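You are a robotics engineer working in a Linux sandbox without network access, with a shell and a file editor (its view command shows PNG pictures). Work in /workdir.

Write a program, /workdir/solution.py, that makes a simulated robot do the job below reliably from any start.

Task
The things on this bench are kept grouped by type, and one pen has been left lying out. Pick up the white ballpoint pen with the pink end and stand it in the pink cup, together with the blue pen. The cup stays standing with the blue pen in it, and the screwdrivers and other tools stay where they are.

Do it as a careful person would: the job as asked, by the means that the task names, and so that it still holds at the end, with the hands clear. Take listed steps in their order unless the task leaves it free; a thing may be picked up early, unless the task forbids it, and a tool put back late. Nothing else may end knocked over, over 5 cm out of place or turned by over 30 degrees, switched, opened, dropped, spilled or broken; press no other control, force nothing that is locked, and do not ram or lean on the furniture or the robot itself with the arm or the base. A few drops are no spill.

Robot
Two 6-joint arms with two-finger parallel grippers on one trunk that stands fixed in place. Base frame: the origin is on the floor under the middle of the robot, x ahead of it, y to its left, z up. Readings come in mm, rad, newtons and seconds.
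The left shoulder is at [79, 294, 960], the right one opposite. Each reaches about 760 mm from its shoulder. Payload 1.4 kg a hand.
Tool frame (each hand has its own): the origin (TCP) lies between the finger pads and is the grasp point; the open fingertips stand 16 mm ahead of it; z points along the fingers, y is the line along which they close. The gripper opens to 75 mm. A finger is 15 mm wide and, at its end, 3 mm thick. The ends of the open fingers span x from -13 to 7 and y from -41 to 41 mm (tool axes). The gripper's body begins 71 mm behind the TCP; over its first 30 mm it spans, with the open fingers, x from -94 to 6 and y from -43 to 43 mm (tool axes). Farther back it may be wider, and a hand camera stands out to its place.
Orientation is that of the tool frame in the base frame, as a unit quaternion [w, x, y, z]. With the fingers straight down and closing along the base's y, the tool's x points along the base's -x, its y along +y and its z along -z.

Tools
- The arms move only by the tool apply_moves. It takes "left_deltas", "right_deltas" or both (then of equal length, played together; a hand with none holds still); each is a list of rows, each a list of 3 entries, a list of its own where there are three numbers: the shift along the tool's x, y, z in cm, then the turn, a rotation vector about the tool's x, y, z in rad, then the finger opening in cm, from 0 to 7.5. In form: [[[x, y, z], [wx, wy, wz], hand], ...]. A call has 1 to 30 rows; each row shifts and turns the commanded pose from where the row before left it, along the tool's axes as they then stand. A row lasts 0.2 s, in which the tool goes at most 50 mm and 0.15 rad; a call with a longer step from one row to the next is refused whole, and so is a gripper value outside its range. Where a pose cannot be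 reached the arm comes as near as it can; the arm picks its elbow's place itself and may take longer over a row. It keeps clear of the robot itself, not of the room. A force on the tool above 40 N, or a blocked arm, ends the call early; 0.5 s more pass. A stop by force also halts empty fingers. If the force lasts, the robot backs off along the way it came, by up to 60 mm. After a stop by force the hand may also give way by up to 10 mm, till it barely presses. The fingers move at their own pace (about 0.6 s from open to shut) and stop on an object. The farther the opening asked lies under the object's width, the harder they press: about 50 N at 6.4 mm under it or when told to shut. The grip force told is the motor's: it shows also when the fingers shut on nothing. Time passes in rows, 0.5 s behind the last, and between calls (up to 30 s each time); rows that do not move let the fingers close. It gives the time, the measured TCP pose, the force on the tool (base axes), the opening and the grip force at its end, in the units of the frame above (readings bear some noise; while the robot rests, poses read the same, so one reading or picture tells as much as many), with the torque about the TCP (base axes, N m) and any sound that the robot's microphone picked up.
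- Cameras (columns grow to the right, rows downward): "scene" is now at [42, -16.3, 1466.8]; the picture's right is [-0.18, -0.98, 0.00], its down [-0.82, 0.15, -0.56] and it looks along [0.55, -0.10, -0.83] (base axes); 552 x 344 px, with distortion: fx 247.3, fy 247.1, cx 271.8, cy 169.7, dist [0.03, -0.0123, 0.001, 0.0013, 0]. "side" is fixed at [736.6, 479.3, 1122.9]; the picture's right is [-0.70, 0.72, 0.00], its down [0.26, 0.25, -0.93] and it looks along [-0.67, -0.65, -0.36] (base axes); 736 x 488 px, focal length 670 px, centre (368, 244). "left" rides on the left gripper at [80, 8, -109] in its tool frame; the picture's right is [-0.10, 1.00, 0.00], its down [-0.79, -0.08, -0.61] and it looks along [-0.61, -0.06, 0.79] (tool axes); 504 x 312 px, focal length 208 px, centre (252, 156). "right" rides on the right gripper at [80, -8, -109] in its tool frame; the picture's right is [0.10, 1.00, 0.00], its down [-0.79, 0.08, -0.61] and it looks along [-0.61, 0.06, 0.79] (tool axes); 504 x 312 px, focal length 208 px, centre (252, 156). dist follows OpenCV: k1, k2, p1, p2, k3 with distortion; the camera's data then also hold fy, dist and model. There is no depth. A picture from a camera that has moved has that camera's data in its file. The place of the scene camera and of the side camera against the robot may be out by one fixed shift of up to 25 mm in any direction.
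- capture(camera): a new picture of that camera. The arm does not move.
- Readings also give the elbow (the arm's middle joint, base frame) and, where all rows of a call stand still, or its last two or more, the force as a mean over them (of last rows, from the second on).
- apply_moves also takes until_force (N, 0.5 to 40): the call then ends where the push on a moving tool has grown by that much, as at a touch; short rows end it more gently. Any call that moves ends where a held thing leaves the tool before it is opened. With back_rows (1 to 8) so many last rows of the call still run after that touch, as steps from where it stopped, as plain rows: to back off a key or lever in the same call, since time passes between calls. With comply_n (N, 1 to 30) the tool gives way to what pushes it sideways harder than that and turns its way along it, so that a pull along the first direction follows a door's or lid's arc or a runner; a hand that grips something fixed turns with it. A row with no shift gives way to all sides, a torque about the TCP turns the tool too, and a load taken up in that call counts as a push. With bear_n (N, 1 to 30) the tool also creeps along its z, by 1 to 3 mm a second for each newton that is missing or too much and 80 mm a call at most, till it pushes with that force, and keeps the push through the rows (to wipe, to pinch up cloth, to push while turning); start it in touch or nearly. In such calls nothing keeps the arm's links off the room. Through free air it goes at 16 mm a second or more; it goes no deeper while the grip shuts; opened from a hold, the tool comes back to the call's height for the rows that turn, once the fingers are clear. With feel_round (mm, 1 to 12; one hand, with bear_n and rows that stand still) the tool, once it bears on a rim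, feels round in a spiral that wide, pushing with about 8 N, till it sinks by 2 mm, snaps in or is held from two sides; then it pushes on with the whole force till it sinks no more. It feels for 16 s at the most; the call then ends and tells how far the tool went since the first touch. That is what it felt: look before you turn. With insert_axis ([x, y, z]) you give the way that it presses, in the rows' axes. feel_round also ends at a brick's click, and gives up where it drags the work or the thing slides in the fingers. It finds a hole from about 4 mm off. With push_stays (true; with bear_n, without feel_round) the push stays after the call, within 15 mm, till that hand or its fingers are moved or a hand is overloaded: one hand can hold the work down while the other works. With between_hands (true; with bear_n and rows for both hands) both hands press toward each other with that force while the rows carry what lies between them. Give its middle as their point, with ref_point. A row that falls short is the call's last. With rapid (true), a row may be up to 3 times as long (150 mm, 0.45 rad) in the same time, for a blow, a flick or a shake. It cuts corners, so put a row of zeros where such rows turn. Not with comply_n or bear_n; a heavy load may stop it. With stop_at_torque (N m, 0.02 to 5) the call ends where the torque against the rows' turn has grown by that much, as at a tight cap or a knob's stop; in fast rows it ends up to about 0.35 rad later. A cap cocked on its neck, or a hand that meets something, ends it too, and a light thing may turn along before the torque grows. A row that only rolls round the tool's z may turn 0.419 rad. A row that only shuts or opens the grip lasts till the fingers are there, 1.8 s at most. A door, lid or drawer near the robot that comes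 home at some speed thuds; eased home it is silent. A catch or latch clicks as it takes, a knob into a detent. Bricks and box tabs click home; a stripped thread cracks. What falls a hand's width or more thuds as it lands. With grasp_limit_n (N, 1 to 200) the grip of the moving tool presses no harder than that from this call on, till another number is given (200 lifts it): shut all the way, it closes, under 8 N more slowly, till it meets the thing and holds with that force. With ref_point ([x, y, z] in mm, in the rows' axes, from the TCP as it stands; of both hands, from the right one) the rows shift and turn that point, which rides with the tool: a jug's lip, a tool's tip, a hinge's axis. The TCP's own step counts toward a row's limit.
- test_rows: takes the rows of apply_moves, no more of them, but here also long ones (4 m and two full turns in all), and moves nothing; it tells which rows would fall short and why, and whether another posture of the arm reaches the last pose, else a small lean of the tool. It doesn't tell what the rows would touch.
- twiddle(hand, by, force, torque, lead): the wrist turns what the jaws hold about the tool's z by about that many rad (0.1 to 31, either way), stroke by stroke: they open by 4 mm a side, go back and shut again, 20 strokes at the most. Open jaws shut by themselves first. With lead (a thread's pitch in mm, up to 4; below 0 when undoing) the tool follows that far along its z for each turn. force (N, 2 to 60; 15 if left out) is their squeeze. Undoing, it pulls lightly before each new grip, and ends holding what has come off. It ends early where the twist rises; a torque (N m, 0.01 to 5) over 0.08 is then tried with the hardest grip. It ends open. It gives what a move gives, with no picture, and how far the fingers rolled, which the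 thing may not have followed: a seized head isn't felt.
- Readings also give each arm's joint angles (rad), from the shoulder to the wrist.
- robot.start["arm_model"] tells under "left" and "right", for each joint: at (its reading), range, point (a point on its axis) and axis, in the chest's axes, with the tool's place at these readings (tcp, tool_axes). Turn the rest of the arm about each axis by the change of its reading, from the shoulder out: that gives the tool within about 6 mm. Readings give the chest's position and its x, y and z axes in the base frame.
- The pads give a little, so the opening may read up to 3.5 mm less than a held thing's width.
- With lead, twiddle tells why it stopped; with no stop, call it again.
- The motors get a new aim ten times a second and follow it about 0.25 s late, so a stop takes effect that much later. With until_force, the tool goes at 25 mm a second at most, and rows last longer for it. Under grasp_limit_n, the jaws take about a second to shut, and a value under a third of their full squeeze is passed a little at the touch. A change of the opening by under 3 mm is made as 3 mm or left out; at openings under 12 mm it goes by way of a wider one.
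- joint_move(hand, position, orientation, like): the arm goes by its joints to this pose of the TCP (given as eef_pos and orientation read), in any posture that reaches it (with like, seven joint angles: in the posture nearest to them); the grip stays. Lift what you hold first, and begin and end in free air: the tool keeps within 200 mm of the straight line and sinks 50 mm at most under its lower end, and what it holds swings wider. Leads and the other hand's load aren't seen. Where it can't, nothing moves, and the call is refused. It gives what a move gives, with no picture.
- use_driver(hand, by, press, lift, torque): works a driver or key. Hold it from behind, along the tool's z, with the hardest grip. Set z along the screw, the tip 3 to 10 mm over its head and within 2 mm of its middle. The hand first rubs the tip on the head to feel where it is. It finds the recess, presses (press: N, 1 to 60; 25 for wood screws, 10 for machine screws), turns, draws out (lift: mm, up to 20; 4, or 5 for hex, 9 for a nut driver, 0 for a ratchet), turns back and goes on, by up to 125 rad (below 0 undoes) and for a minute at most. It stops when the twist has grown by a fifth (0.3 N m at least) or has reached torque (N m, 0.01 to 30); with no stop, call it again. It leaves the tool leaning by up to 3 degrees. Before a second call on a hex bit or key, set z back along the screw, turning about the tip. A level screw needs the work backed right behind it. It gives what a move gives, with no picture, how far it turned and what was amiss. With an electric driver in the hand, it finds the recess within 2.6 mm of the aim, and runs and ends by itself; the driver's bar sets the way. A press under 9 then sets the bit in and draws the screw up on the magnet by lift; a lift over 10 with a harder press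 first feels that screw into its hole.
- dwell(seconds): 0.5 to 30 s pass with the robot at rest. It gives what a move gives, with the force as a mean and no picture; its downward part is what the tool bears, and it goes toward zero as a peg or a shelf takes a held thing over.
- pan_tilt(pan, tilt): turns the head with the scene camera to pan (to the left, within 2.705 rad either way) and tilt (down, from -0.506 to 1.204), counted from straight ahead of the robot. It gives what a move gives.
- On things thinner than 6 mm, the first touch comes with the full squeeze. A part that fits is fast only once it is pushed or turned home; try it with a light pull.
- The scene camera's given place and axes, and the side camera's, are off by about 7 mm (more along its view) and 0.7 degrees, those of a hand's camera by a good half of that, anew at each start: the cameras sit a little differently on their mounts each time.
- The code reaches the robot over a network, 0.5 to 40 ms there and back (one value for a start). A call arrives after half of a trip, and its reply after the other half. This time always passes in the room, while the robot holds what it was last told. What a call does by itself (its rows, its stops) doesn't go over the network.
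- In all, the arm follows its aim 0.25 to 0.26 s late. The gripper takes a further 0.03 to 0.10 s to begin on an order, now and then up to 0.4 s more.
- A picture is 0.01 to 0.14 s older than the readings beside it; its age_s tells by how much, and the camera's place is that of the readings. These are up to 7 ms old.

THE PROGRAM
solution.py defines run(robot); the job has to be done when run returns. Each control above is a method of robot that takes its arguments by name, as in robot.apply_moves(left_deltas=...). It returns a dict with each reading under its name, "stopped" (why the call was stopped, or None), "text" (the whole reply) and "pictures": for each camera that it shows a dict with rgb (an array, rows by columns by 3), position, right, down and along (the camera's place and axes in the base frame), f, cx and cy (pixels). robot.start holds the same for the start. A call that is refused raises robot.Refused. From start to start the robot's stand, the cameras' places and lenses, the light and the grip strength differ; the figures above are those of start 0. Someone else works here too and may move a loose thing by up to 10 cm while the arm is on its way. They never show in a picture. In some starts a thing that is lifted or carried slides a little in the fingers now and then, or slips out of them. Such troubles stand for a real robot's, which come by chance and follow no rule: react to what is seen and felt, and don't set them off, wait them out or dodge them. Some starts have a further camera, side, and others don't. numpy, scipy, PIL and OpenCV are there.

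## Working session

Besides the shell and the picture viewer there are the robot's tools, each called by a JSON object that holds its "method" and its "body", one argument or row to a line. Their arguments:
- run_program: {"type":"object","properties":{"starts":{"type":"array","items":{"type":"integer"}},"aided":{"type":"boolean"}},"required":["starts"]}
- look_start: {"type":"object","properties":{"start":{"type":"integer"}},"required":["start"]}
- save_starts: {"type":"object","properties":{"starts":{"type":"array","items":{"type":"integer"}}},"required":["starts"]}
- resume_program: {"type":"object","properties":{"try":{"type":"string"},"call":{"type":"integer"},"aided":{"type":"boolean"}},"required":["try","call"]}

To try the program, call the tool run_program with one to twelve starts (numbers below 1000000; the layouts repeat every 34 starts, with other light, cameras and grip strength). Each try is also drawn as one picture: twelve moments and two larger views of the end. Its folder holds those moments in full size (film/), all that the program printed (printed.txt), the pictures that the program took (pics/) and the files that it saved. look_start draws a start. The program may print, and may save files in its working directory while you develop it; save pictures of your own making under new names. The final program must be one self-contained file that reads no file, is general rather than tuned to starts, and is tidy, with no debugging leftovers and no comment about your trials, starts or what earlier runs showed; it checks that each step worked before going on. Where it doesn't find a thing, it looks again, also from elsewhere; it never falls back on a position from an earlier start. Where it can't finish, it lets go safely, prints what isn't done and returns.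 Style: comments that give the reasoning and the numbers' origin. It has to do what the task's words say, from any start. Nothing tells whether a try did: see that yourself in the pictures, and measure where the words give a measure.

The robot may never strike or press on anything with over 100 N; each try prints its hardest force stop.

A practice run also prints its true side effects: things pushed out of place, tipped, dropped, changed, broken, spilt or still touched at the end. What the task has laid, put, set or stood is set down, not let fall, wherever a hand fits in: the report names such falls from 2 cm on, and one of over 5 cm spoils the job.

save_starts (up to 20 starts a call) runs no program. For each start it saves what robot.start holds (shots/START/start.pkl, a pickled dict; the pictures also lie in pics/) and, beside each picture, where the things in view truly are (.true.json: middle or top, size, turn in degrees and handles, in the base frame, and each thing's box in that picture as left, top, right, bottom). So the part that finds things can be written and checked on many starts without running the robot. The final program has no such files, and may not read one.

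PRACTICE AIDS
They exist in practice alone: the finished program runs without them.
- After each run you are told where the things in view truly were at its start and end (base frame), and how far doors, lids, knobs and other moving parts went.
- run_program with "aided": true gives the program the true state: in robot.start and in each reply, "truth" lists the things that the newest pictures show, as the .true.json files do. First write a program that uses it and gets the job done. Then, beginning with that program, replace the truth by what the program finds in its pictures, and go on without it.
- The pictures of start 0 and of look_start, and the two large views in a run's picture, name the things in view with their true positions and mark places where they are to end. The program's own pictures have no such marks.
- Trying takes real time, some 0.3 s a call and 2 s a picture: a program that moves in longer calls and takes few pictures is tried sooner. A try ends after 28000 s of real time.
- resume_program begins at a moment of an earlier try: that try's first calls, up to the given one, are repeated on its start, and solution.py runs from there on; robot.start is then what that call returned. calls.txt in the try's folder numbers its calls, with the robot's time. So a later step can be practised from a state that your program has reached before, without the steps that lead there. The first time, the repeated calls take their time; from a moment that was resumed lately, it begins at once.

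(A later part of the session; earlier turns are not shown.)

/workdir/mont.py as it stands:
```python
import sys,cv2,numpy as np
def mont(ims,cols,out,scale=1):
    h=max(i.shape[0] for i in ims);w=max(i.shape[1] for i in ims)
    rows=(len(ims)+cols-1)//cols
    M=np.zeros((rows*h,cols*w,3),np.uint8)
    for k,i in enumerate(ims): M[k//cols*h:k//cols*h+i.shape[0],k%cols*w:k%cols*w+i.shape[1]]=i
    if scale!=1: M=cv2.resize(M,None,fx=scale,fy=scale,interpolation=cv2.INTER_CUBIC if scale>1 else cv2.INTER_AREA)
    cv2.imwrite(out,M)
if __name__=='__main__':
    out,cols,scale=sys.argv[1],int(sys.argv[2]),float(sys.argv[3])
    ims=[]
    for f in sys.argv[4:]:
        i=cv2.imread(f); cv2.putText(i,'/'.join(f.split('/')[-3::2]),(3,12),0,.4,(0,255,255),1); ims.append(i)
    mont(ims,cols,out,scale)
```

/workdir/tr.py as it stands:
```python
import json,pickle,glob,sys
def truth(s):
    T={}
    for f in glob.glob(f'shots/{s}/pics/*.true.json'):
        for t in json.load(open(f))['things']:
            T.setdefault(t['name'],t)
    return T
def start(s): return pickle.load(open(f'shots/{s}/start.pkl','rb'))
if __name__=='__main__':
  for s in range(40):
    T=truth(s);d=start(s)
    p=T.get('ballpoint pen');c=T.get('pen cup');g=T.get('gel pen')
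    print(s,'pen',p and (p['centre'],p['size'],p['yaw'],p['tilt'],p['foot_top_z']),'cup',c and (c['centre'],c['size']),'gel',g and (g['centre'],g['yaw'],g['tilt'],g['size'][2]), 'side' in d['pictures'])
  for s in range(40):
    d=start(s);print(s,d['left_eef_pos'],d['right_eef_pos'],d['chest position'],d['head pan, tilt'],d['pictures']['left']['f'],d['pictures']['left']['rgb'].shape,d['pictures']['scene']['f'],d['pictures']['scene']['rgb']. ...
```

View /workdir/v/a.png

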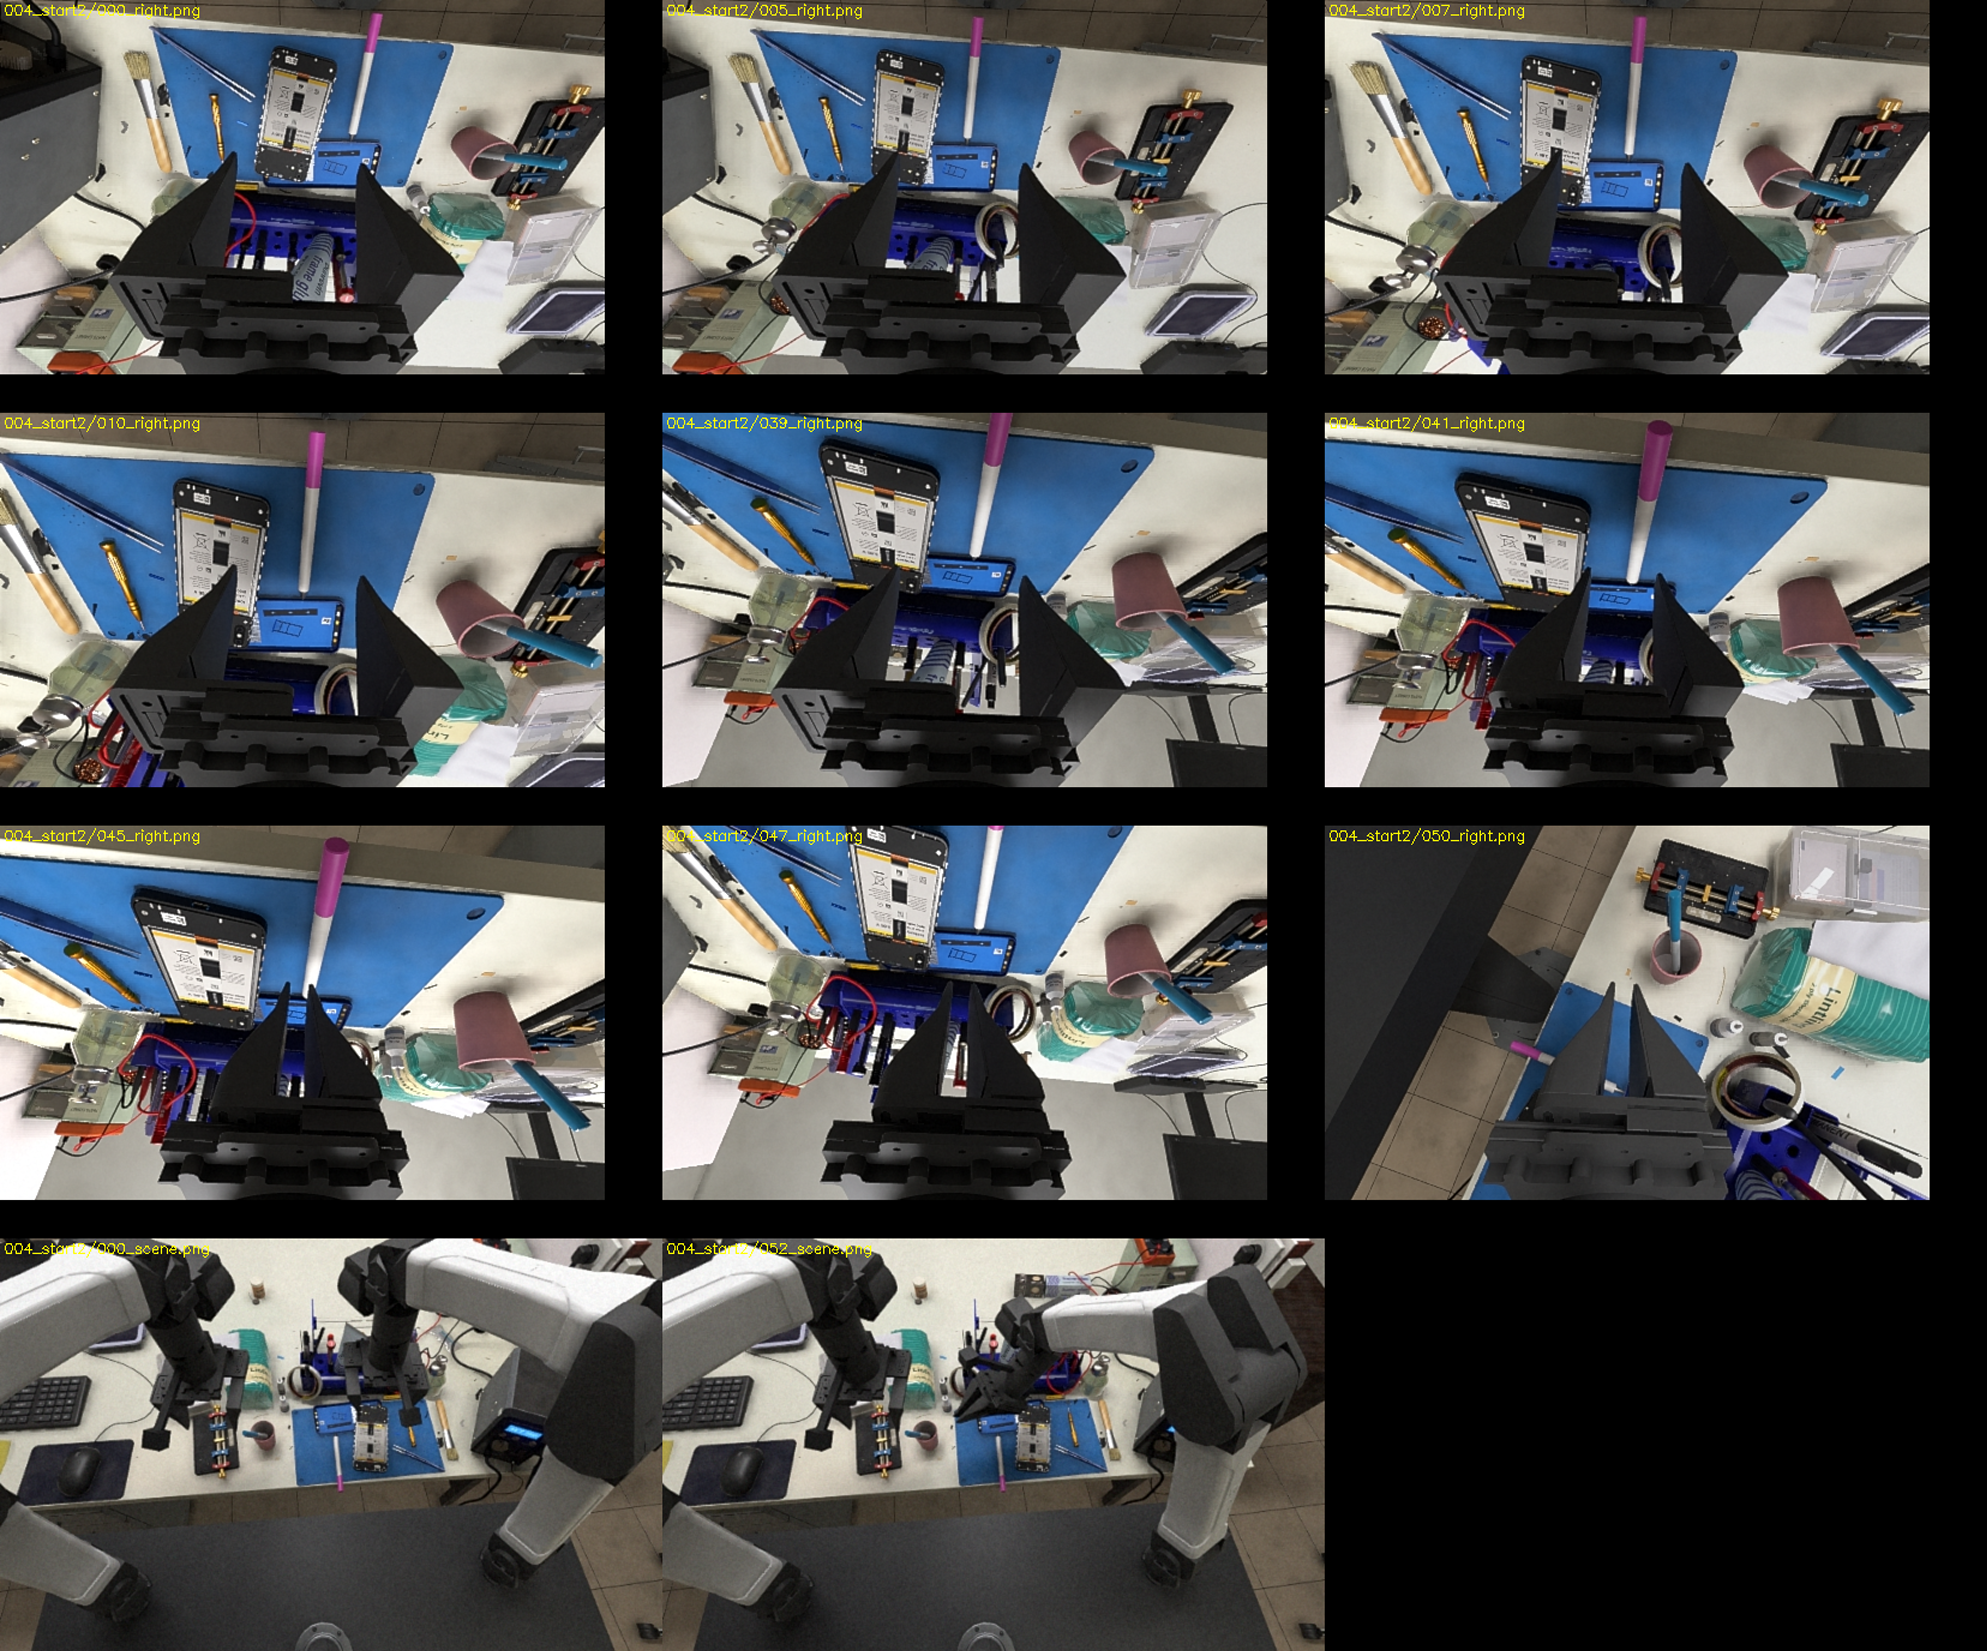

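View /workdir/v/b.png

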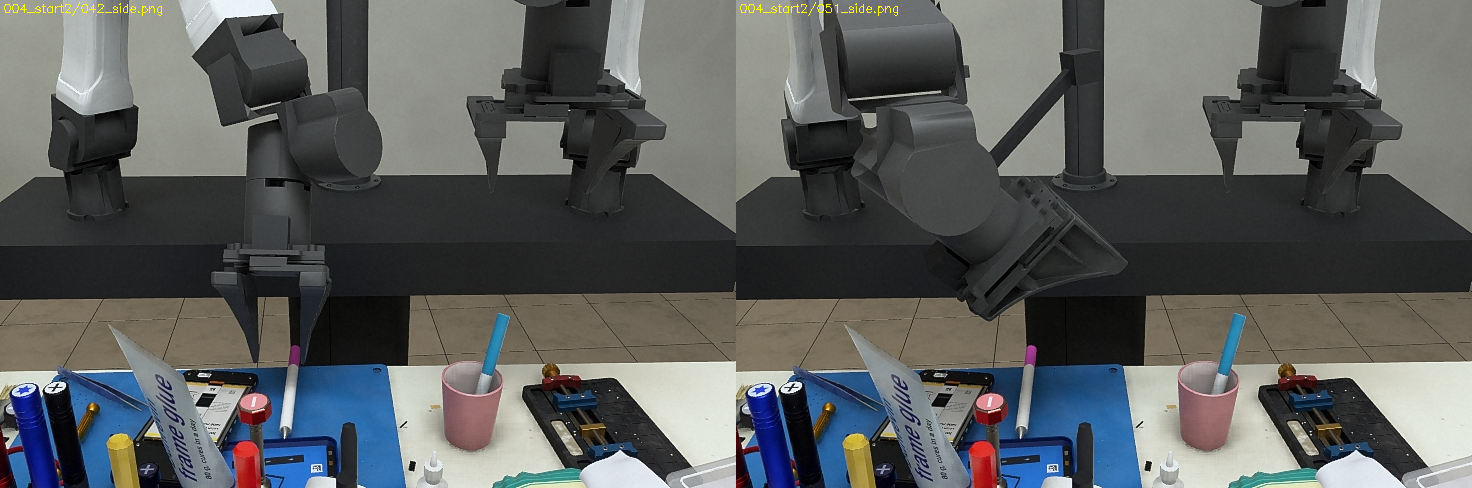

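```bash
cd /workdir; cat > pnp.py <<'E'
import numpy as np, pickle, json, itertools
from scipy.spatial.transform import Rotation as Rot
from scipy.optimize import least_squares
def camR(p): 
    M=np.array([p['right'],p['down'],p['along']],float).T
    u,_,v=np.linalg.svd(M); return u@v
def proj(P,c,R,p):
    q=(np.atleast_2d(P)-c)@R
    x=q[:,:2]/q[:,2:]
    if 'dist' in p:
        k1,k2,p1,p2,_=p['dist']; r2=(x**2).sum(1,keepdims=True)
        x=x*(1+k1*r2+k2*r2*r2)+np.c_[2*p1*x[:,0]*x[:,1]+p2*(r2[:,0]+2*x[:,0]**2),p1*(r2[:,0]+2*x[:,1]**2)+2*p2*x[:,0]*x[:,1]]
    return x*p['f']+[p['cx'],p['cy']]
def corners(t):
    if 'size' not in t or 'centre' not in t or 'box' not in t: return None
    s=np.array(t['size'])/2
    C=np.array(list(itertools.product([-1,1],repeat=3)))*s
    if t['name']=='ballpoint pen' and t['tilt']==90 and t['yaw']==-90: return C[:,[2,0,1]]+t['centre']
    if t['tilt']>5: return None
    return C@Rot.from_euler('z',t['yaw'],degrees=True).as_matrix().T+t['centre']
def fit(p,things,verbose=False):
    c0=np.array(p['position'],float);R0=camR(p);H,W=p['rgb'].shape[:2]
    T=[(t,corners(t)) for t in things]; T=[(t,c) for t,c in T if c is not None]
    def res(x):
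        R=Rot.from_rotvec(x[3:]/300).as_matrix()@R0; o=[]
        for t,C in T:
            u=proj(C,c0+x[:3],R,p); b=np.r_[u.min(0),u.max(0)]; tb=np.array(t['box'],float)
            ok=(tb>1)&(tb<[W-1,H-1,W-1,H-1]); o.append((b-tb)*ok)
        return np.r_[np.concatenate(o),x/100]
    r=least_squares(res,np.zeros(6),loss='soft_l1',f_scale=.7)
    if verbose:
        for (t,_),e in zip(T,r.fun[:-6].reshape(-1,4)): print(t['name'],e.round(1))
    return c0+r.x[:3],Rot.from_rotvec(r.x[3:]/300).as_matrix()@R0,len(T),np.median(abs(r.fun[:-6]))
def report(p,things,hand=None):
    c,R,n,m=fit(p,things); R0=camR(p); c0=np.array(p['position'])
    s=f"dcam {(c-c0).round(1)} rot {np.degrees(Rot.from_matrix(R@R0.T).as_rotvec()).round(1)} n {n} med {m:.2f}"
    if hand:
        sg=1 if hand=='right' else -1
        M=np.array([[.1*sg,1,0],[-.79,.08*sg,-.61],[-.61,.06*sg,.79]]); v=M@np.array([-80,8*sg,109])
        s+=f" tcp {(c0+R0@v).round(0)} dtcp {(c+R@v-c0-R0@v).round(1)}"
    return s
if __name__=='__main__':
    L=pickle.load(open('runs/004_start2/log.pkl','rb'))
    for c in L:
        for k,p in c['pictures'].items():
            tr=c['truth']
            if c is L[0]: print(type(tr), str(tr)[:300])
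            things=tr[k] if isinstance(tr,dict) and k in tr else tr
            if isinstance(things,dict): things=things['things']
            if c is L[0]: fit(p,things,True)
            print(k,report(p,things,k if k in('left','right') else None))
E
python3 pnp.py
```

```text
<class 'list'> [{'name': 'ballpoint pen', 'centre': [301.0, -57.0, 768.0], 'size': [11.0, 11.0, 140.0], 'yaw': -90.0, 'tilt': 90, 'foot_top_z': [763.0, 774.0]}, {'name': 'cup', 'top': [360.0, 100.0, 764.0], 'size': [27.0, 27.0], 'yaw': -90.0}, {'name': 'gel pen', 'centre': [354.0, 113.0, 815.0], 'size': [10.0, 10.Traceback (most recent call last):
  File "/workdir/pnp.py", line 50, in <module>
    if c is L[0]: fit(p,things,True)
                  ~~~^^^^^^^^^^^^^^^
  File "/workdir/pnp.py", line 30, in fit
    r=least_squares(res,np.zeros(6),loss='soft_l1',f_scale=.7)
    return func(*args, **kwargs)
    vector_fun = VectorFunction(
        fun_wrapped,
    ...<6 lines>...
        workers=workers
    )
    self._update_fun()
    ~~~~~~~~~~~~~~~~^^
    self.f = self.fun_wrapped(xp_copy(self.x))
             ~~~~~~~~~~~~~~~~^^^^^^^^^^^^^^^^^
    return np.atleast_1d(self.fun(x))
                         ~~~~~~~~^^^
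    return self.f(x, *self.args, **self.kwargs)
           ~~~~~~^^^^^^^^^^^^^^^^^^^^^^^^^^^^^^
  File "/workdir/pnp.py", line 29, in res
    return np.r_[np.concatenate(o),x/100]
                 ~~~~~~~~~~~~~~^^^
ValueError: need at least one array to concatenate
```

```bash
cd /workdir; cat > t1.py <<'E'
from pnp import *
from tr import *
for s in range(0,14):
    d=start(s)
    for k in ['right','left','scene','side']:
        th=json.load(open(f'shots/{s}/pics/000_{k}.true.json'))['things']
        try:
            if s==0 and k=='right': fit(d['pictures'][k],th,True)
            print(s,k,report(d['pictures'][k],th,k if k in('left','right') else None))
        except Exception as e: print(s,k,'x')
E
python3 t1.py
```

```text
ballpoint pen [-2.4  1.4 -1.2  0.7]
pen cup [-8.1 -3.2  1.  -1.4]
board holder [-4.   0.1  0.6  0.9]
speaker module [ 0.1 -0.7  0.2 -0.2]
ribbon cable [ 0.4 -3.5  0.5  0.4]
phone battery [-0.6  0.2 -0.2  1.6]
opened phone [ 0.4  0.5  1.  -3.2]
0 right dcam [-19.5  16.    4. ] rot [ 3.3 -3.1 -4.9] n 7 med 0.74 tcp [259. -84. 992.] dtcp [-13.1  15.1   8.9]
0 left dcam [10.1 -1.3 12.2] rot [-0.2  3.2 -0.7] n 9 med 1.72 tcp [341. 199. 956.] dtcp [ 3.8 -2.5  7.8]
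0 scene dcam [-44.2  13.7 -26.4] rot [-0.6 -2.9 -0.3] n 9 med 0.49
0 side dcam [20.5 -0.4  1.5] rot [ 2.9  2.3 -0.3] n 10 med 2.91
1 right dcam [-2.5  6.4  4. ] rot [-0.6 -2.4  1.5] n 10 med 0.80 tcp [ 352. -177.  955.] dtcp [1.7 7.4 7.3]
1 left dcam [5.6 5.7 7.4] rot [-1.3  0.4 -1.1] n 10 med 1.55 tcp [311. 126. 956.] dtcp [4.7 1.7 7. ]
1 scene dcam [-17.3 -18.2  16.3] rot [ 2.4 -1.4  0.4] n 10 med 0.65
1 side dcam [-8.   0.1  3.9] rot [-0.3  0.4 -0.3] n 11 med 1.48
2 right dcam [-17.4  -2.   10.1] rot [-0.8 -1.1 -1.2] n 11 med 1.99 tcp [ 310. -122.  956.] dtcp [-15.1  -5.2  11.6]
2 left dcam [-0.7  2.7 23.4] rot [ 2.6  1.1 -5. ] n 11 med 1.60 tcp [296. 155. 978.] dtcp [-3.6  0.8 21.5]
2 scene dcam [ 2.2 -6.3 -3.4] rot [0.1 0.1 0.6] n 10 med 0.51
2 side dcam [17.  -5.3  8. ] rot [-0.1  0.1 -1.2] n 11 med 2.00
3 right dcam [-0.1 -2.2  7.5] rot [-5.5  2.   1.3] n 10 med 1.11 tcp [323. -83. 954.] dtcp [ -4.1 -11.1   4.4]
3 left dcam [11.1 12.2 16.1] rot [-0.1  4.8 -1.3] n 10 med 1.06 tcp [345. 190. 956.] dtcp [ 1.5 10.3  9.7]
3 scene dcam [-23.6  16.   -4.6] rot [-0.9 -0.7 -0.5] n 10 med 0.53
3 side dcam [61.7  5.8  1.1] rot [ 1.9  3.7 -2.5] n 10 med 2.36
4 right dcam [ 5.   0.7 11.1] rot [-1.   4.4 -0.7] n 10 med 0.75 tcp [ 352. -181.  956.] dtcp [-3.6 -2.1  5. ]
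4 left dcam [ 9.7  9.8 16.7] rot [ 1.6  2.7 -2.8] n 10 med 1.50 tcp [318. 101. 957.] dtcp [ 3.9  9.  12.7]
4 scene dcam [-28.3  17.7  -5.7] rot [ 0.2 -0.3 -0.2] n 10 med 0.48
4 side dcam [29.5 27.2  3.9] rot [ 1.3  2.6 -1.5] n 10 med 2.29
5 right dcam [ 2.7 11.5  9.3] rot [ 0.4 -1.4  2.3] n 10 med 0.74 tcp [ 315. -104.  982.] dtcp [ 4.9 15.4 11.3]
5 left dcam [ 18.8 -16.6  36.4] rot [5.3 3.7 3.2] n 9 med 2.13 tcp [340. 200. 956.] dtcp [11.7 -1.9 31.3]
5 scene dcam [-18.1 -12.5 -23.2] rot [ 1.1 -2.6 -0. ] n 10 med 0.56
5 side dcam [ -9.5 -54.5  80.6] rot [-2.8  3.5 -0.4] n 10 med 1.67
6 right dcam [-9.1 -4.6  1.8] rot [-0.6 -2.1  1.5] n 10 med 1.03 tcp [ 352. -177.  956.] dtcp [-5.4 -3.5  4.8]
6 left dcam [12.8  5.3 26.1] rot [2.5 2.6 1.9] n 10 med 1.53 tcp [315. 106. 990.] dtcp [ 8.  12.6 22.4]
6 scene dcam [ 8.1 36.5 -9.2] rot [-4.3  1.1  0. ] n 10 med 0.70
6 side dcam [-14.3 -28.7   9.8] rot [-0.3  1.3 -0.9] n 11 med 1.89
7 right dcam [ 2.9 -2.3  6.8] rot [ 0.1  1.6 -1.9] n 13 med 0.77 tcp [ 314. -111.  956.] dtcp [ 0.1 -4.7  4.6]
7 left dcam [-4.5 10.  13.2] rot [0.2 1.3 1.9] n 12 med 1.41 tcp [ 303.  140. 1001.] dtcp [-6.7 13.1 11.4]
7 scene dcam [ -0.7 -16.5  -5.9] rot [ 0.3 -0.2  0.6] n 11 med 0.44
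7 side dcam [ 12.5 -27.6   9.9] rot [-0.3  1.7  1.3] n 13 med 2.18
8 right dcam [-5.4 -3.1  1.5] rot [ 0.9 -0.8  3. ] n 10 med 0.70 tcp [ 299. -149.  989.] dtcp [-4.4  2.8  2.8]
8 left dcam [ 3.1  5.5 21.3] rot [ 3.3  0.6 -1.1] n 10 med 1.04 tcp [ 307.  131. 1003.] dtcp [ 1.8 10.1 20.1]
8 scene dcam [-46.7   6.8 -34.5] rot [-0.7 -4.6  0. ] n 10 med 0.50
8 side dcam [47.6  1.6 11.4] rot [ 1.3  2.8 -0.8] n 10 med 0.87
9 right dcam [-16.3  10.   24.5] rot [ 1.4 -2.4  2. ] n 8 med 1.00 tcp [ 259.  -81. 1012.] dtcp [-12.2  15.5  28.1]
9 left dcam [ 41.8 -17.8  16.7] rot [4.2 8.1 0.3] n 6 med 1.36 tcp [356. 172. 956.] dtcp [25.8 -9.1  6. ]
9 scene dcam [ 85.5 -36.1  63.5] rot [2.3 7.5 0.3] n 8 med 1.39
9 side dcam [ 9.1 -7.4 17.6] rot [ 1.9 -0.7  0. ] n 8 med 3.51
10 right dcam [12.5  8.7 21.4] rot [-2.4  4.6 -2.6] n 9 med 0.59 tcp [ 336. -208.  989.] dtcp [ 3.8  0.5 15. ]
10 left dcam [ 4.1 -8.8 34.3] rot [ 2.8  0.8 -0.7] n 9 med 1.22 tcp [259.  88. 998.] dtcp [ 2.5 -4.5 32.9]
10 scene dcam [ -7.8 -15.1  -2.5] rot [ 1.  -0.8  0.3] n 8 med 0.46
10 side dcam [ -4.2 -11.7  18.9] rot [-1.6  1.5 -0.4] n 10 med 1.13
11 right dcam [31.4  0.3 17.7] rot [-2.  10.3 -2.8] n 11 med 1.45 tcp [ 359. -166.  955.] dtcp [11.  -7.3  4.9]
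11 left dcam [61.2 21.5 43.3] rot [ 1.9 12.4  3.9] n 10 med 1.37 tcp [338. 207. 957.] dtcp [36.2 30.  28.3]
11 scene dcam [ 248.3 -112.3  104.1] rot [ 9.3 20.9 -0.1] n 11 med 2.18
11 side dcam [-13.9 -13.3  11.3] rot [-0.4  1.6 -0.4] n 9 med 3.01
12 right dcam [-7.3  8.4 13. ] rot [-2.8  0.6  0.7] n 6 med 0.79 tcp [ 280. -181. 1027.] dtcp [-8.5  4.  11.9]
12 left dcam [-21.   -5.6  -4.4] rot [-1.2 -6.7 -0.8] n 8 med 1.21 tcp [312. 110. 958.] dtcp [-8.8 -8.9  5.9]
12 scene dcam [-74.1 -33.4 -29.2] rot [ 1.7 -6.9  1.1] n 7 med 0.51
12 side dcam [11.8 13.1 27. ] rot [2.7 1.  0.8] n 10 med 2.02
13 right dcam [ 0.2 -0.4  9.6] rot [-1.3  0.1  1.7] n 12 med 0.87 tcp [321. -90. 956.] dtcp [-0.2 -0.5  9.3]
13 left dcam [ 4.7  7.4 15.9] rot [0.1 3.1 0.7] n 11 med 1.22 tcp [295. 156. 985.] dtcp [-1.2  8.4 11.8]
13 scene dcam [ 8.  19.6  3.4] rot [-1.1  1.4  0.6] n 10 med 0.61
13 side dcam [ 35.8 -49.8  63.7] rot [-1.2  3.2  2.3] n 12 med 1.71
```

```bash
cd /workdir; cat > t2.py <<'E'
from pnp import *
from tr import *
import cv2
L=pickle.load(open('runs/004_start2/log.pkl','rb'))
def ray(p,u,v): 
    return np.array(p['position']),camR(p)@np.array([(u-p['cx'])/p['f'],(v-p['cy'])/p['f'],1])
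side=L[-2]['pictures']['side'];sc=L[-1]['pictures']['scene']
print(side['position'],side['along'])
for x in (160,170,180,190,200,210):
    o=[]
    for p,u,v in ((side,400,243),(side,400,296),(sc,276,222)):
        c,d=ray(p,u,v);o.append((c+d*(x-c[0])/d[0]).round())
    print(x,o)
c,d=ray(side,400,364);print(c+d*(760-c[2])/d[2])
cv2.imwrite('v/a.png',cv2.resize(sc['rgb'][150:300,150:400,::-1],None,fx=4,fy=4,interpolation=cv2.INTER_CUBIC))
E
python3 t2.py
```

```text
[ 8.3320e+02 -1.1000e+00  1.1473e+03] [-0.9196  0.0252 -0.392 ]
160 [array([160.,  52., 861.]), array([160.,  54., 796.]), array([160., -25., 933.])]
170 [array([170.,  52., 865.]), array([170.,  53., 801.]), array([170., -27., 893.])]
180 [array([180.,  51., 870.]), array([180.,  52., 806.]), array([180., -28., 854.])]
190 [array([190.,  50., 874.]), array([190.,  51., 812.]), array([190., -30., 814.])]
200 [array([200.,  49., 878.]), array([200.,  50., 817.]), array([200., -31., 774.])]
210 [array([210.,  48., 882.]), array([210.,  49., 822.]), array([210., -33., 735.])]
[243.13887797  48.29456799 760.        ]
```

View /workdir/v/a.png

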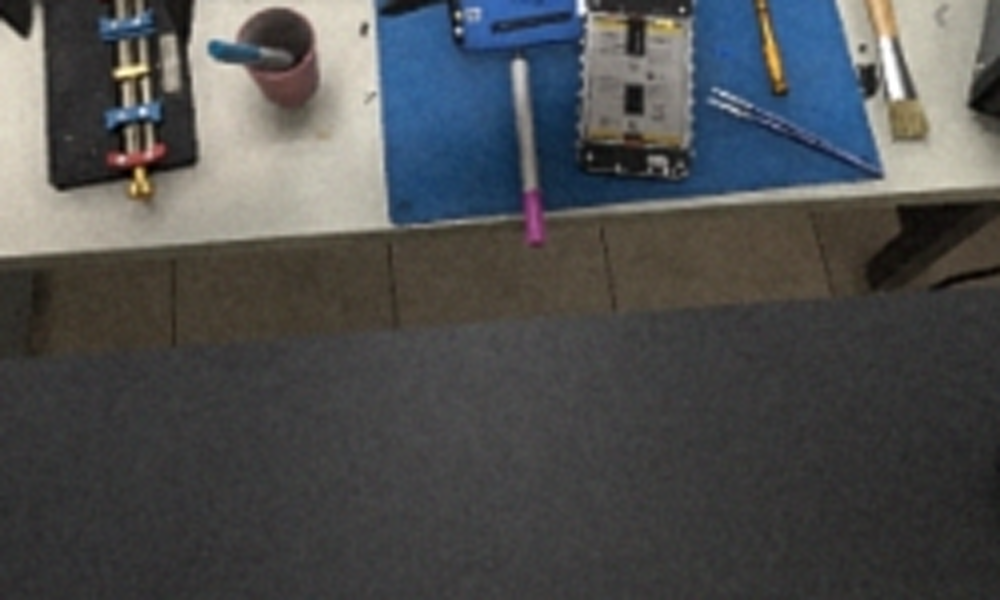

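```bash
cd /workdir; cat > t3.py <<'E'
from pnp import *
from tr import *
import cv2
from mont import mont
ims=[]
for s in range(40):
    d=start(s)
    k='left' if s%2 else 'right'
    ims.append(cv2.resize(d['pictures'][k]['rgb'][:200,(20 if s%2 else 230):(290 if s%2 else 500),::-1],None,fx=.8,fy=.8,interpolation=cv2.INTER_AREA))
mont(ims,8,'v/a.png')
ims=[]
for s in (0,2,3,5,8,9):
    d=start(s); T={t['name']:t for t in json.load(open(f'shots/{s}/pics/000_side.true.json'))['things']}
    b=np.array([T[n]['box'] for n in('ballpoint pen','pen cup','gel pen') if n in T and 'box' in T[n]]); 
    x0,y0=np.maximum(b.min(0)[:2]-8,0);x1,y1=b.max(0)[2:]+8
    im=d['pictures']['side']['rgb'][y0:y1,x0:x1,::-1]
    f=min(600/im.shape[1],400/im.shape[0]); ims.append(cv2.resize(im,None,fx=f,fy=f,interpolation=cv2.INTER_CUBIC))
mont(ims,3,'v/b.png')
E
python3 t3.py
```

```text
(no output)
```

View /workdir/v/a.png

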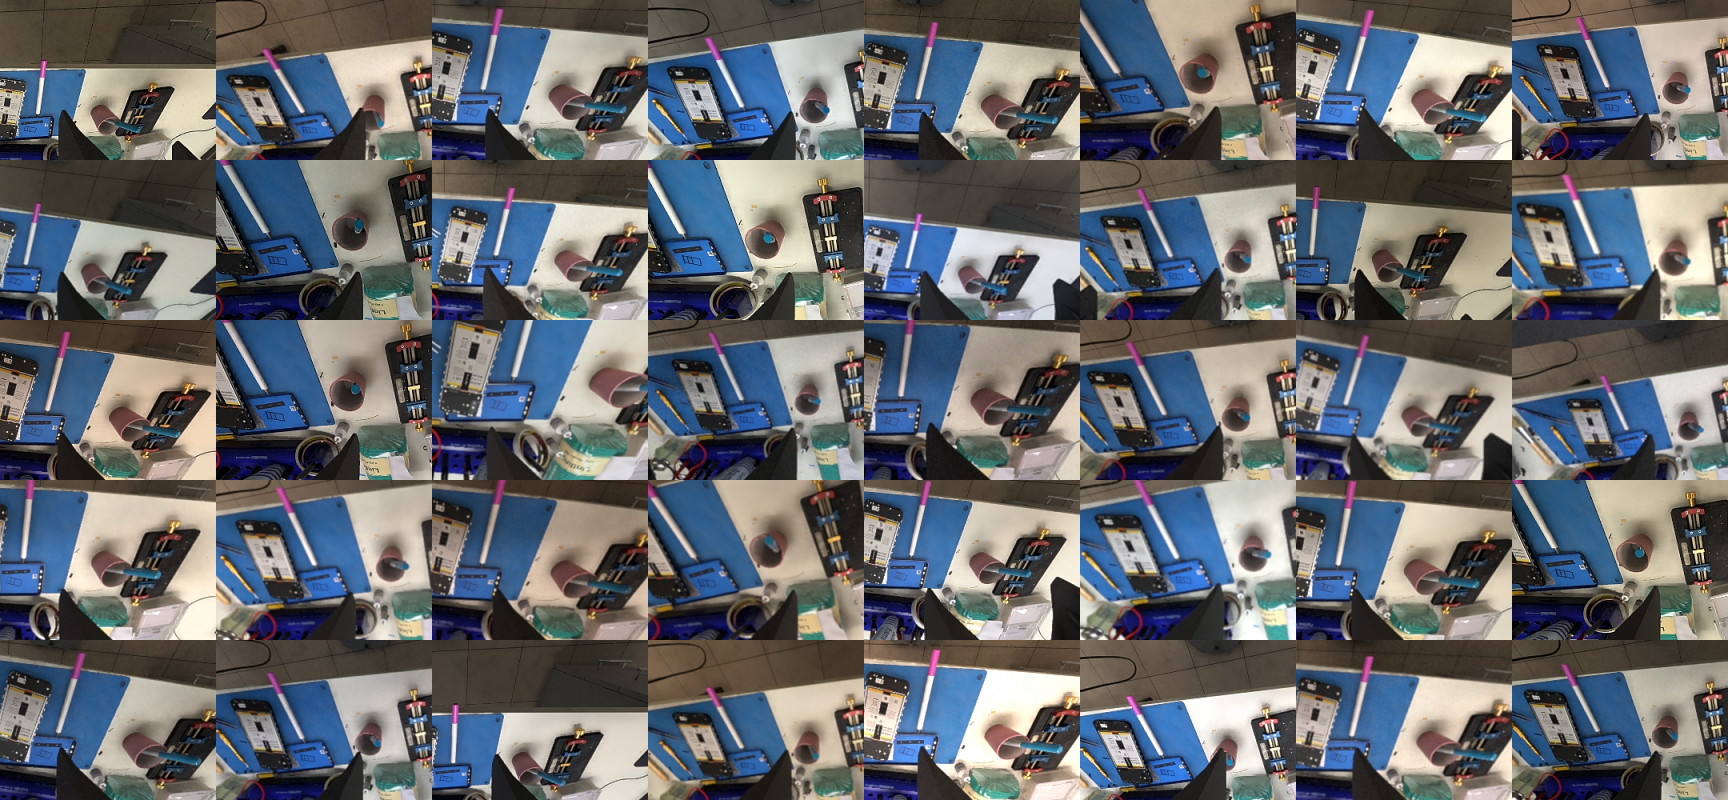

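View /workdir/v/b.png

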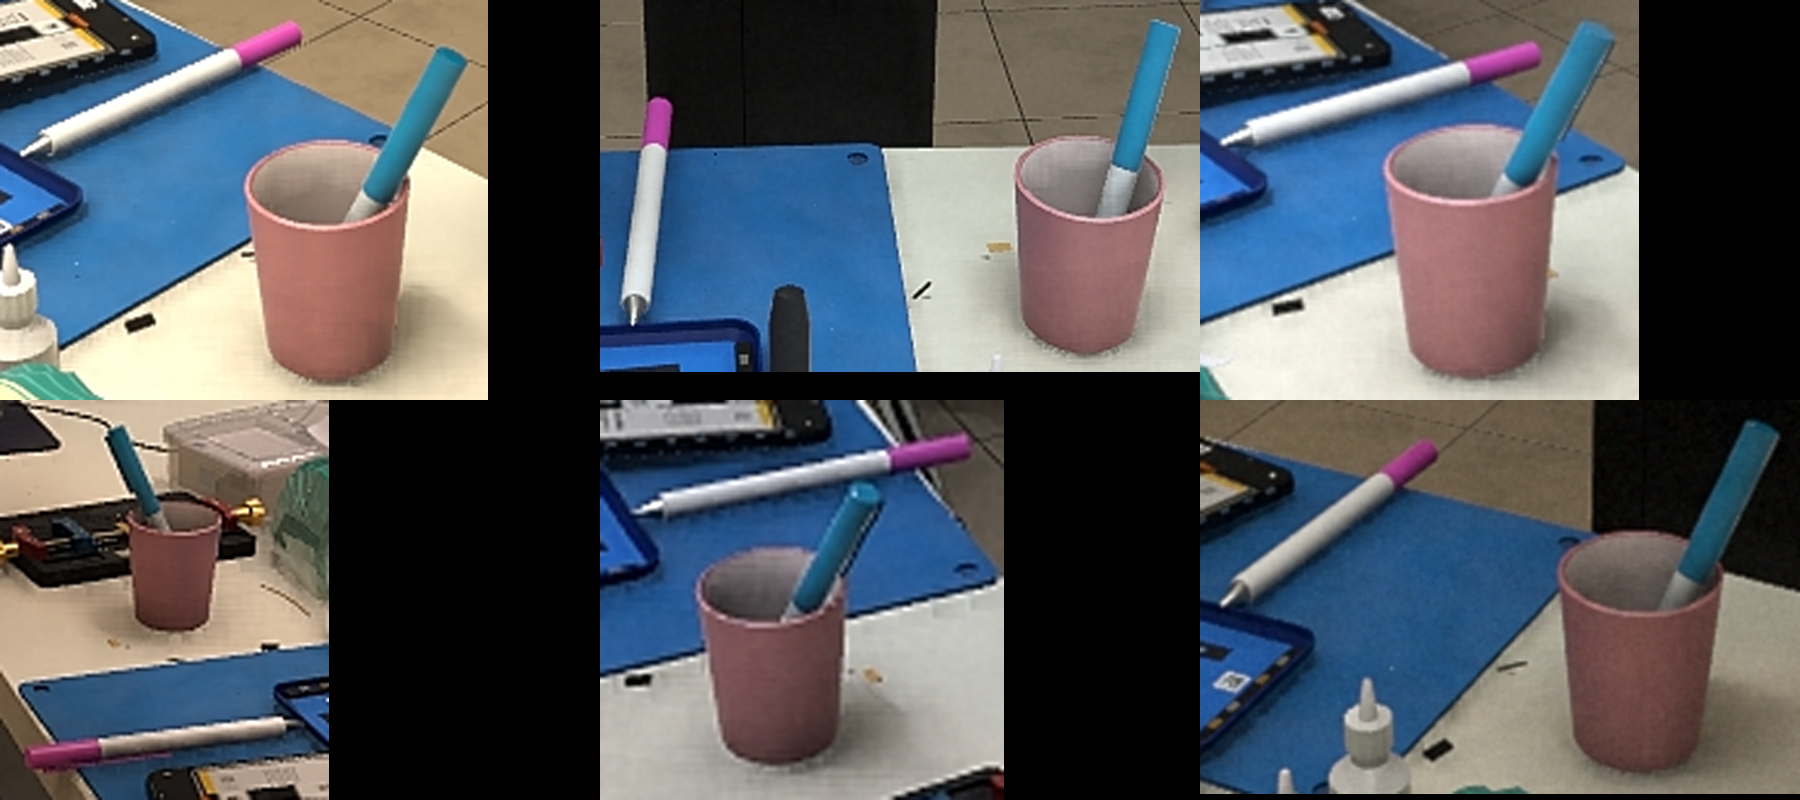

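```bash
cd /workdir; cat > t4.py <<'E'
from pnp import *
from tr import *
import cv2
from mont import mont
ims=[]
for s,k in ((3,'right'),(11,'right'),(0,'left'),(11,'left')):
    d=start(s);p=d['pictures'][k]
    q=d[k+'_orientation'];R=Rot.from_quat([*q[1:],q[0]]).as_matrix();t=np.array(d[k+'_eef_pos'])
    print(((p['position']-t)@R).round(1),(R.T@camR(p)).T.round(3).tolist())
    im=p['rgb'][110:260,90:420,::-1]
    im=(255*(im/255.)**.55).astype(np.uint8)
    im=cv2.resize(im,None,fx=2.7,fy=2.7,interpolation=cv2.INTER_CUBIC)
    for sy in(-1,1):
        for P in([7,37.5,16],[0,37.5,16],[-13,37.5,16],[0,37.5,0],[6,37.5,-30],[6,37.5,-60],[-40,37.5,-30]):
            u=proj(t+R@(np.array(P)*[1,sy,1]),p['position'],camR(p),p)[0]
            cv2.circle(im,tuple(((u-[90,110])*2.7).astype(int).tolist()),2,(0,255,0),-1)
    ims.append(im)
mont(ims,2,'v/a.png')
L=pickle.load(open('runs/004_start2/log.pkl','rb'))
im=L[-2]['pictures']['side']['rgb'][170:330,200:410,::-1]
cv2.imwrite('v/b.png',cv2.resize((255*(im/255.)**.6).astype(np.uint8),None,fx=4,fy=4,interpolation=cv2.INTER_CUBIC))
E
python3 t4.py
```

```text
[  80.    -8.2 -108.6] [[0.096, 0.995, 0.0], [-0.787, 0.076, -0.613], [-0.61, 0.058, 0.79]]
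[  79.9   -7.6 -108.9] [[0.096, 0.995, -0.001], [-0.788, 0.075, -0.612], [-0.609, 0.06, 0.791]]
[  80.2    7.6 -109.6] [[-0.098, 0.995, 0.0], [-0.787, -0.077, -0.611], [-0.609, -0.06, 0.791]]
[  80.1    7.7 -109.3] [[-0.097, 0.995, -0.0], [-0.787, -0.077, -0.612], [-0.609, -0.059, 0.791]]
```

View /workdir/v/a.png

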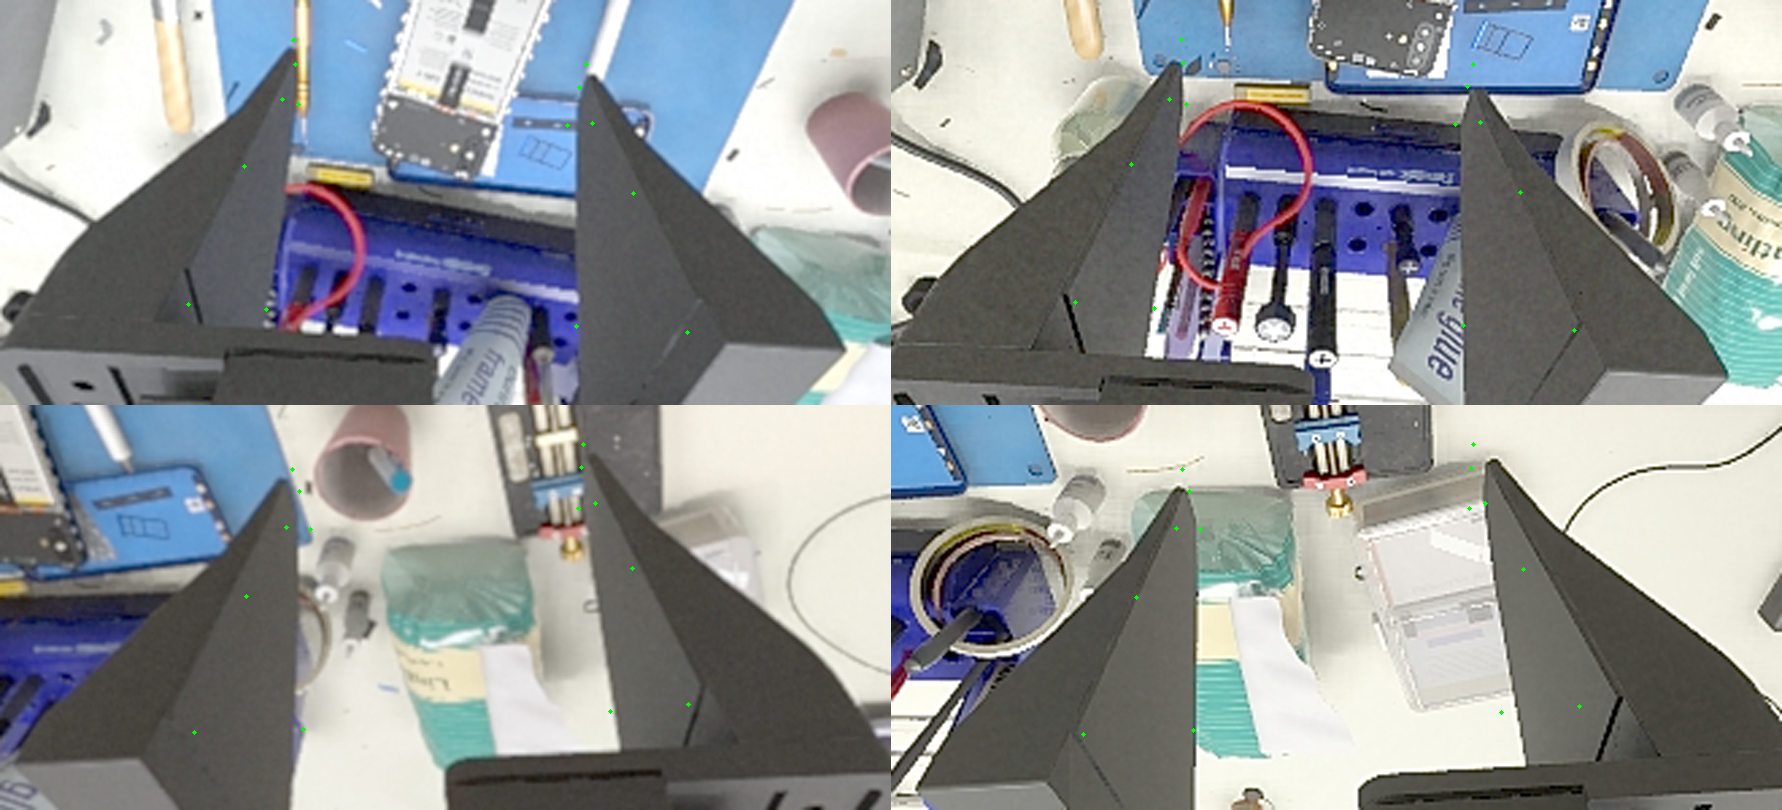

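View /workdir/v/b.png

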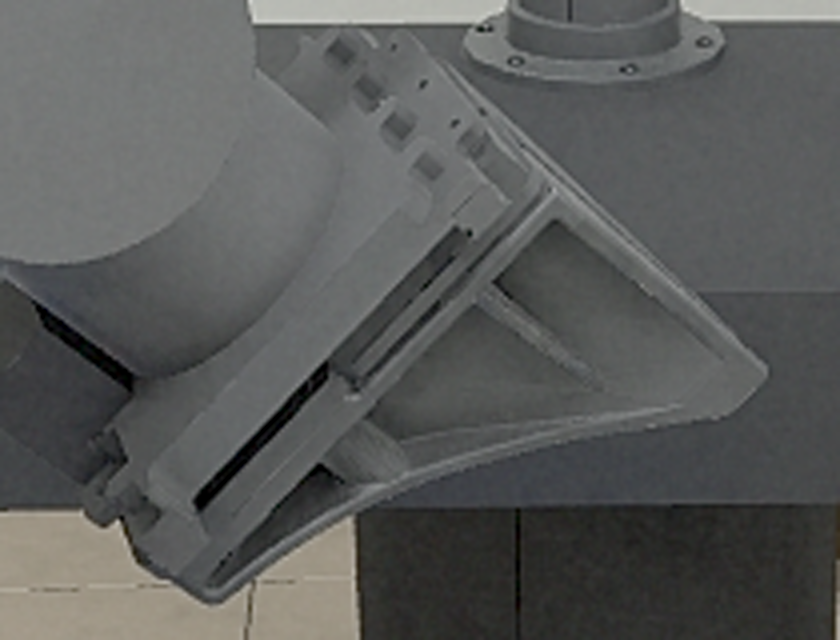

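```bash
cd /workdir; cat > solution.py <<'E'
import numpy as np, pickle
from scipy.spatial.transform import Rotation as Rot
def pose(r,h):
    q=r[h+'_orientation']; return np.array(r[h+'_eef_pos'],float), Rot.from_quat([q[1],q[2],q[3],q[0]]).as_matrix()
def rows(p0,R0,p1,R1,op,step=25,turn=.1):
    rv=Rot.from_matrix(R0.T@R1).as_rotvec()
    n=int(min(30,max(1,np.ceil(np.linalg.norm(p1-p0)/step),np.ceil(np.linalg.norm(rv)/turn))))
    out=[];R=R0
    for i in range(n):
        out.append([list(R.T@(p1-p0)/n/10),list(rv/n),op/10]); R=R@Rot.from_rotvec(rv/n).as_matrix()
    return out
D=np.diag([-1.,1,-1])
Ry=lambda a:Rot.from_euler('y',a,degrees=True).as_matrix()
Rz=lambda a:Rot.from_euler('z',a,degrees=True).as_matrix()
def run(robot):
    r=robot.start
    def test(h,p,R,tag,op=35):
        t=robot.test_rows(**{h+'_deltas':rows(*pose(r,h),np.array(p,float),R,op)}); print(tag,{k:v for k,v in t.items() if k not in('truth','pictures')})
    def go(h,p,R,op):
        nonlocal r
        r=robot.apply_moves(**{h+'_deltas':rows(*pose(r,h),np.array(p,float),R,op)})
        print('go',h,np.round(p),pose(r,h)[0],r[h+'_joint angles'],r['stopped'],[l for l in r['text'].split('\n') if not l.startswith((h+'_','left_','right_','chest','head','time'))])
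    go('left',[300,230,1000],D,35)
    go('right',[290,-57,900],D,35)
    for th in(0,15,30): test('right',[270,-57,779],Ry(-th)@D,f'tilt {th}')
    test('right',[300,-57,800],Rz(-120)@D,'yaw-120')
    RA=Rz(-65)@Ry(45)@D
    pA=np.array([320,-40,865.])
    go('right',pA,RA,11)
    up=RA[:,0]
    # B: z along -up, camera to the robot's side
    zB=-up; xB=RA[:,1]*np.sign(-RA[0,1]); RB=np.c_[xB,np.cross(zB,xB),zB]
    go('left',pA+up*170,RB,40); robot.capture(camera='left')
    go('left',pA+up*110,RB,40); robot.capture(camera='left')
    for d in(70,60,50,40,30): test('left',pA+up*d,RB,f'hand {d}',40)
    go('left',pA+up*60,RB,40); robot.capture(camera='left'); robot.capture(camera='right'); robot.capture(camera='side')
E
```

```text
(no output)
```

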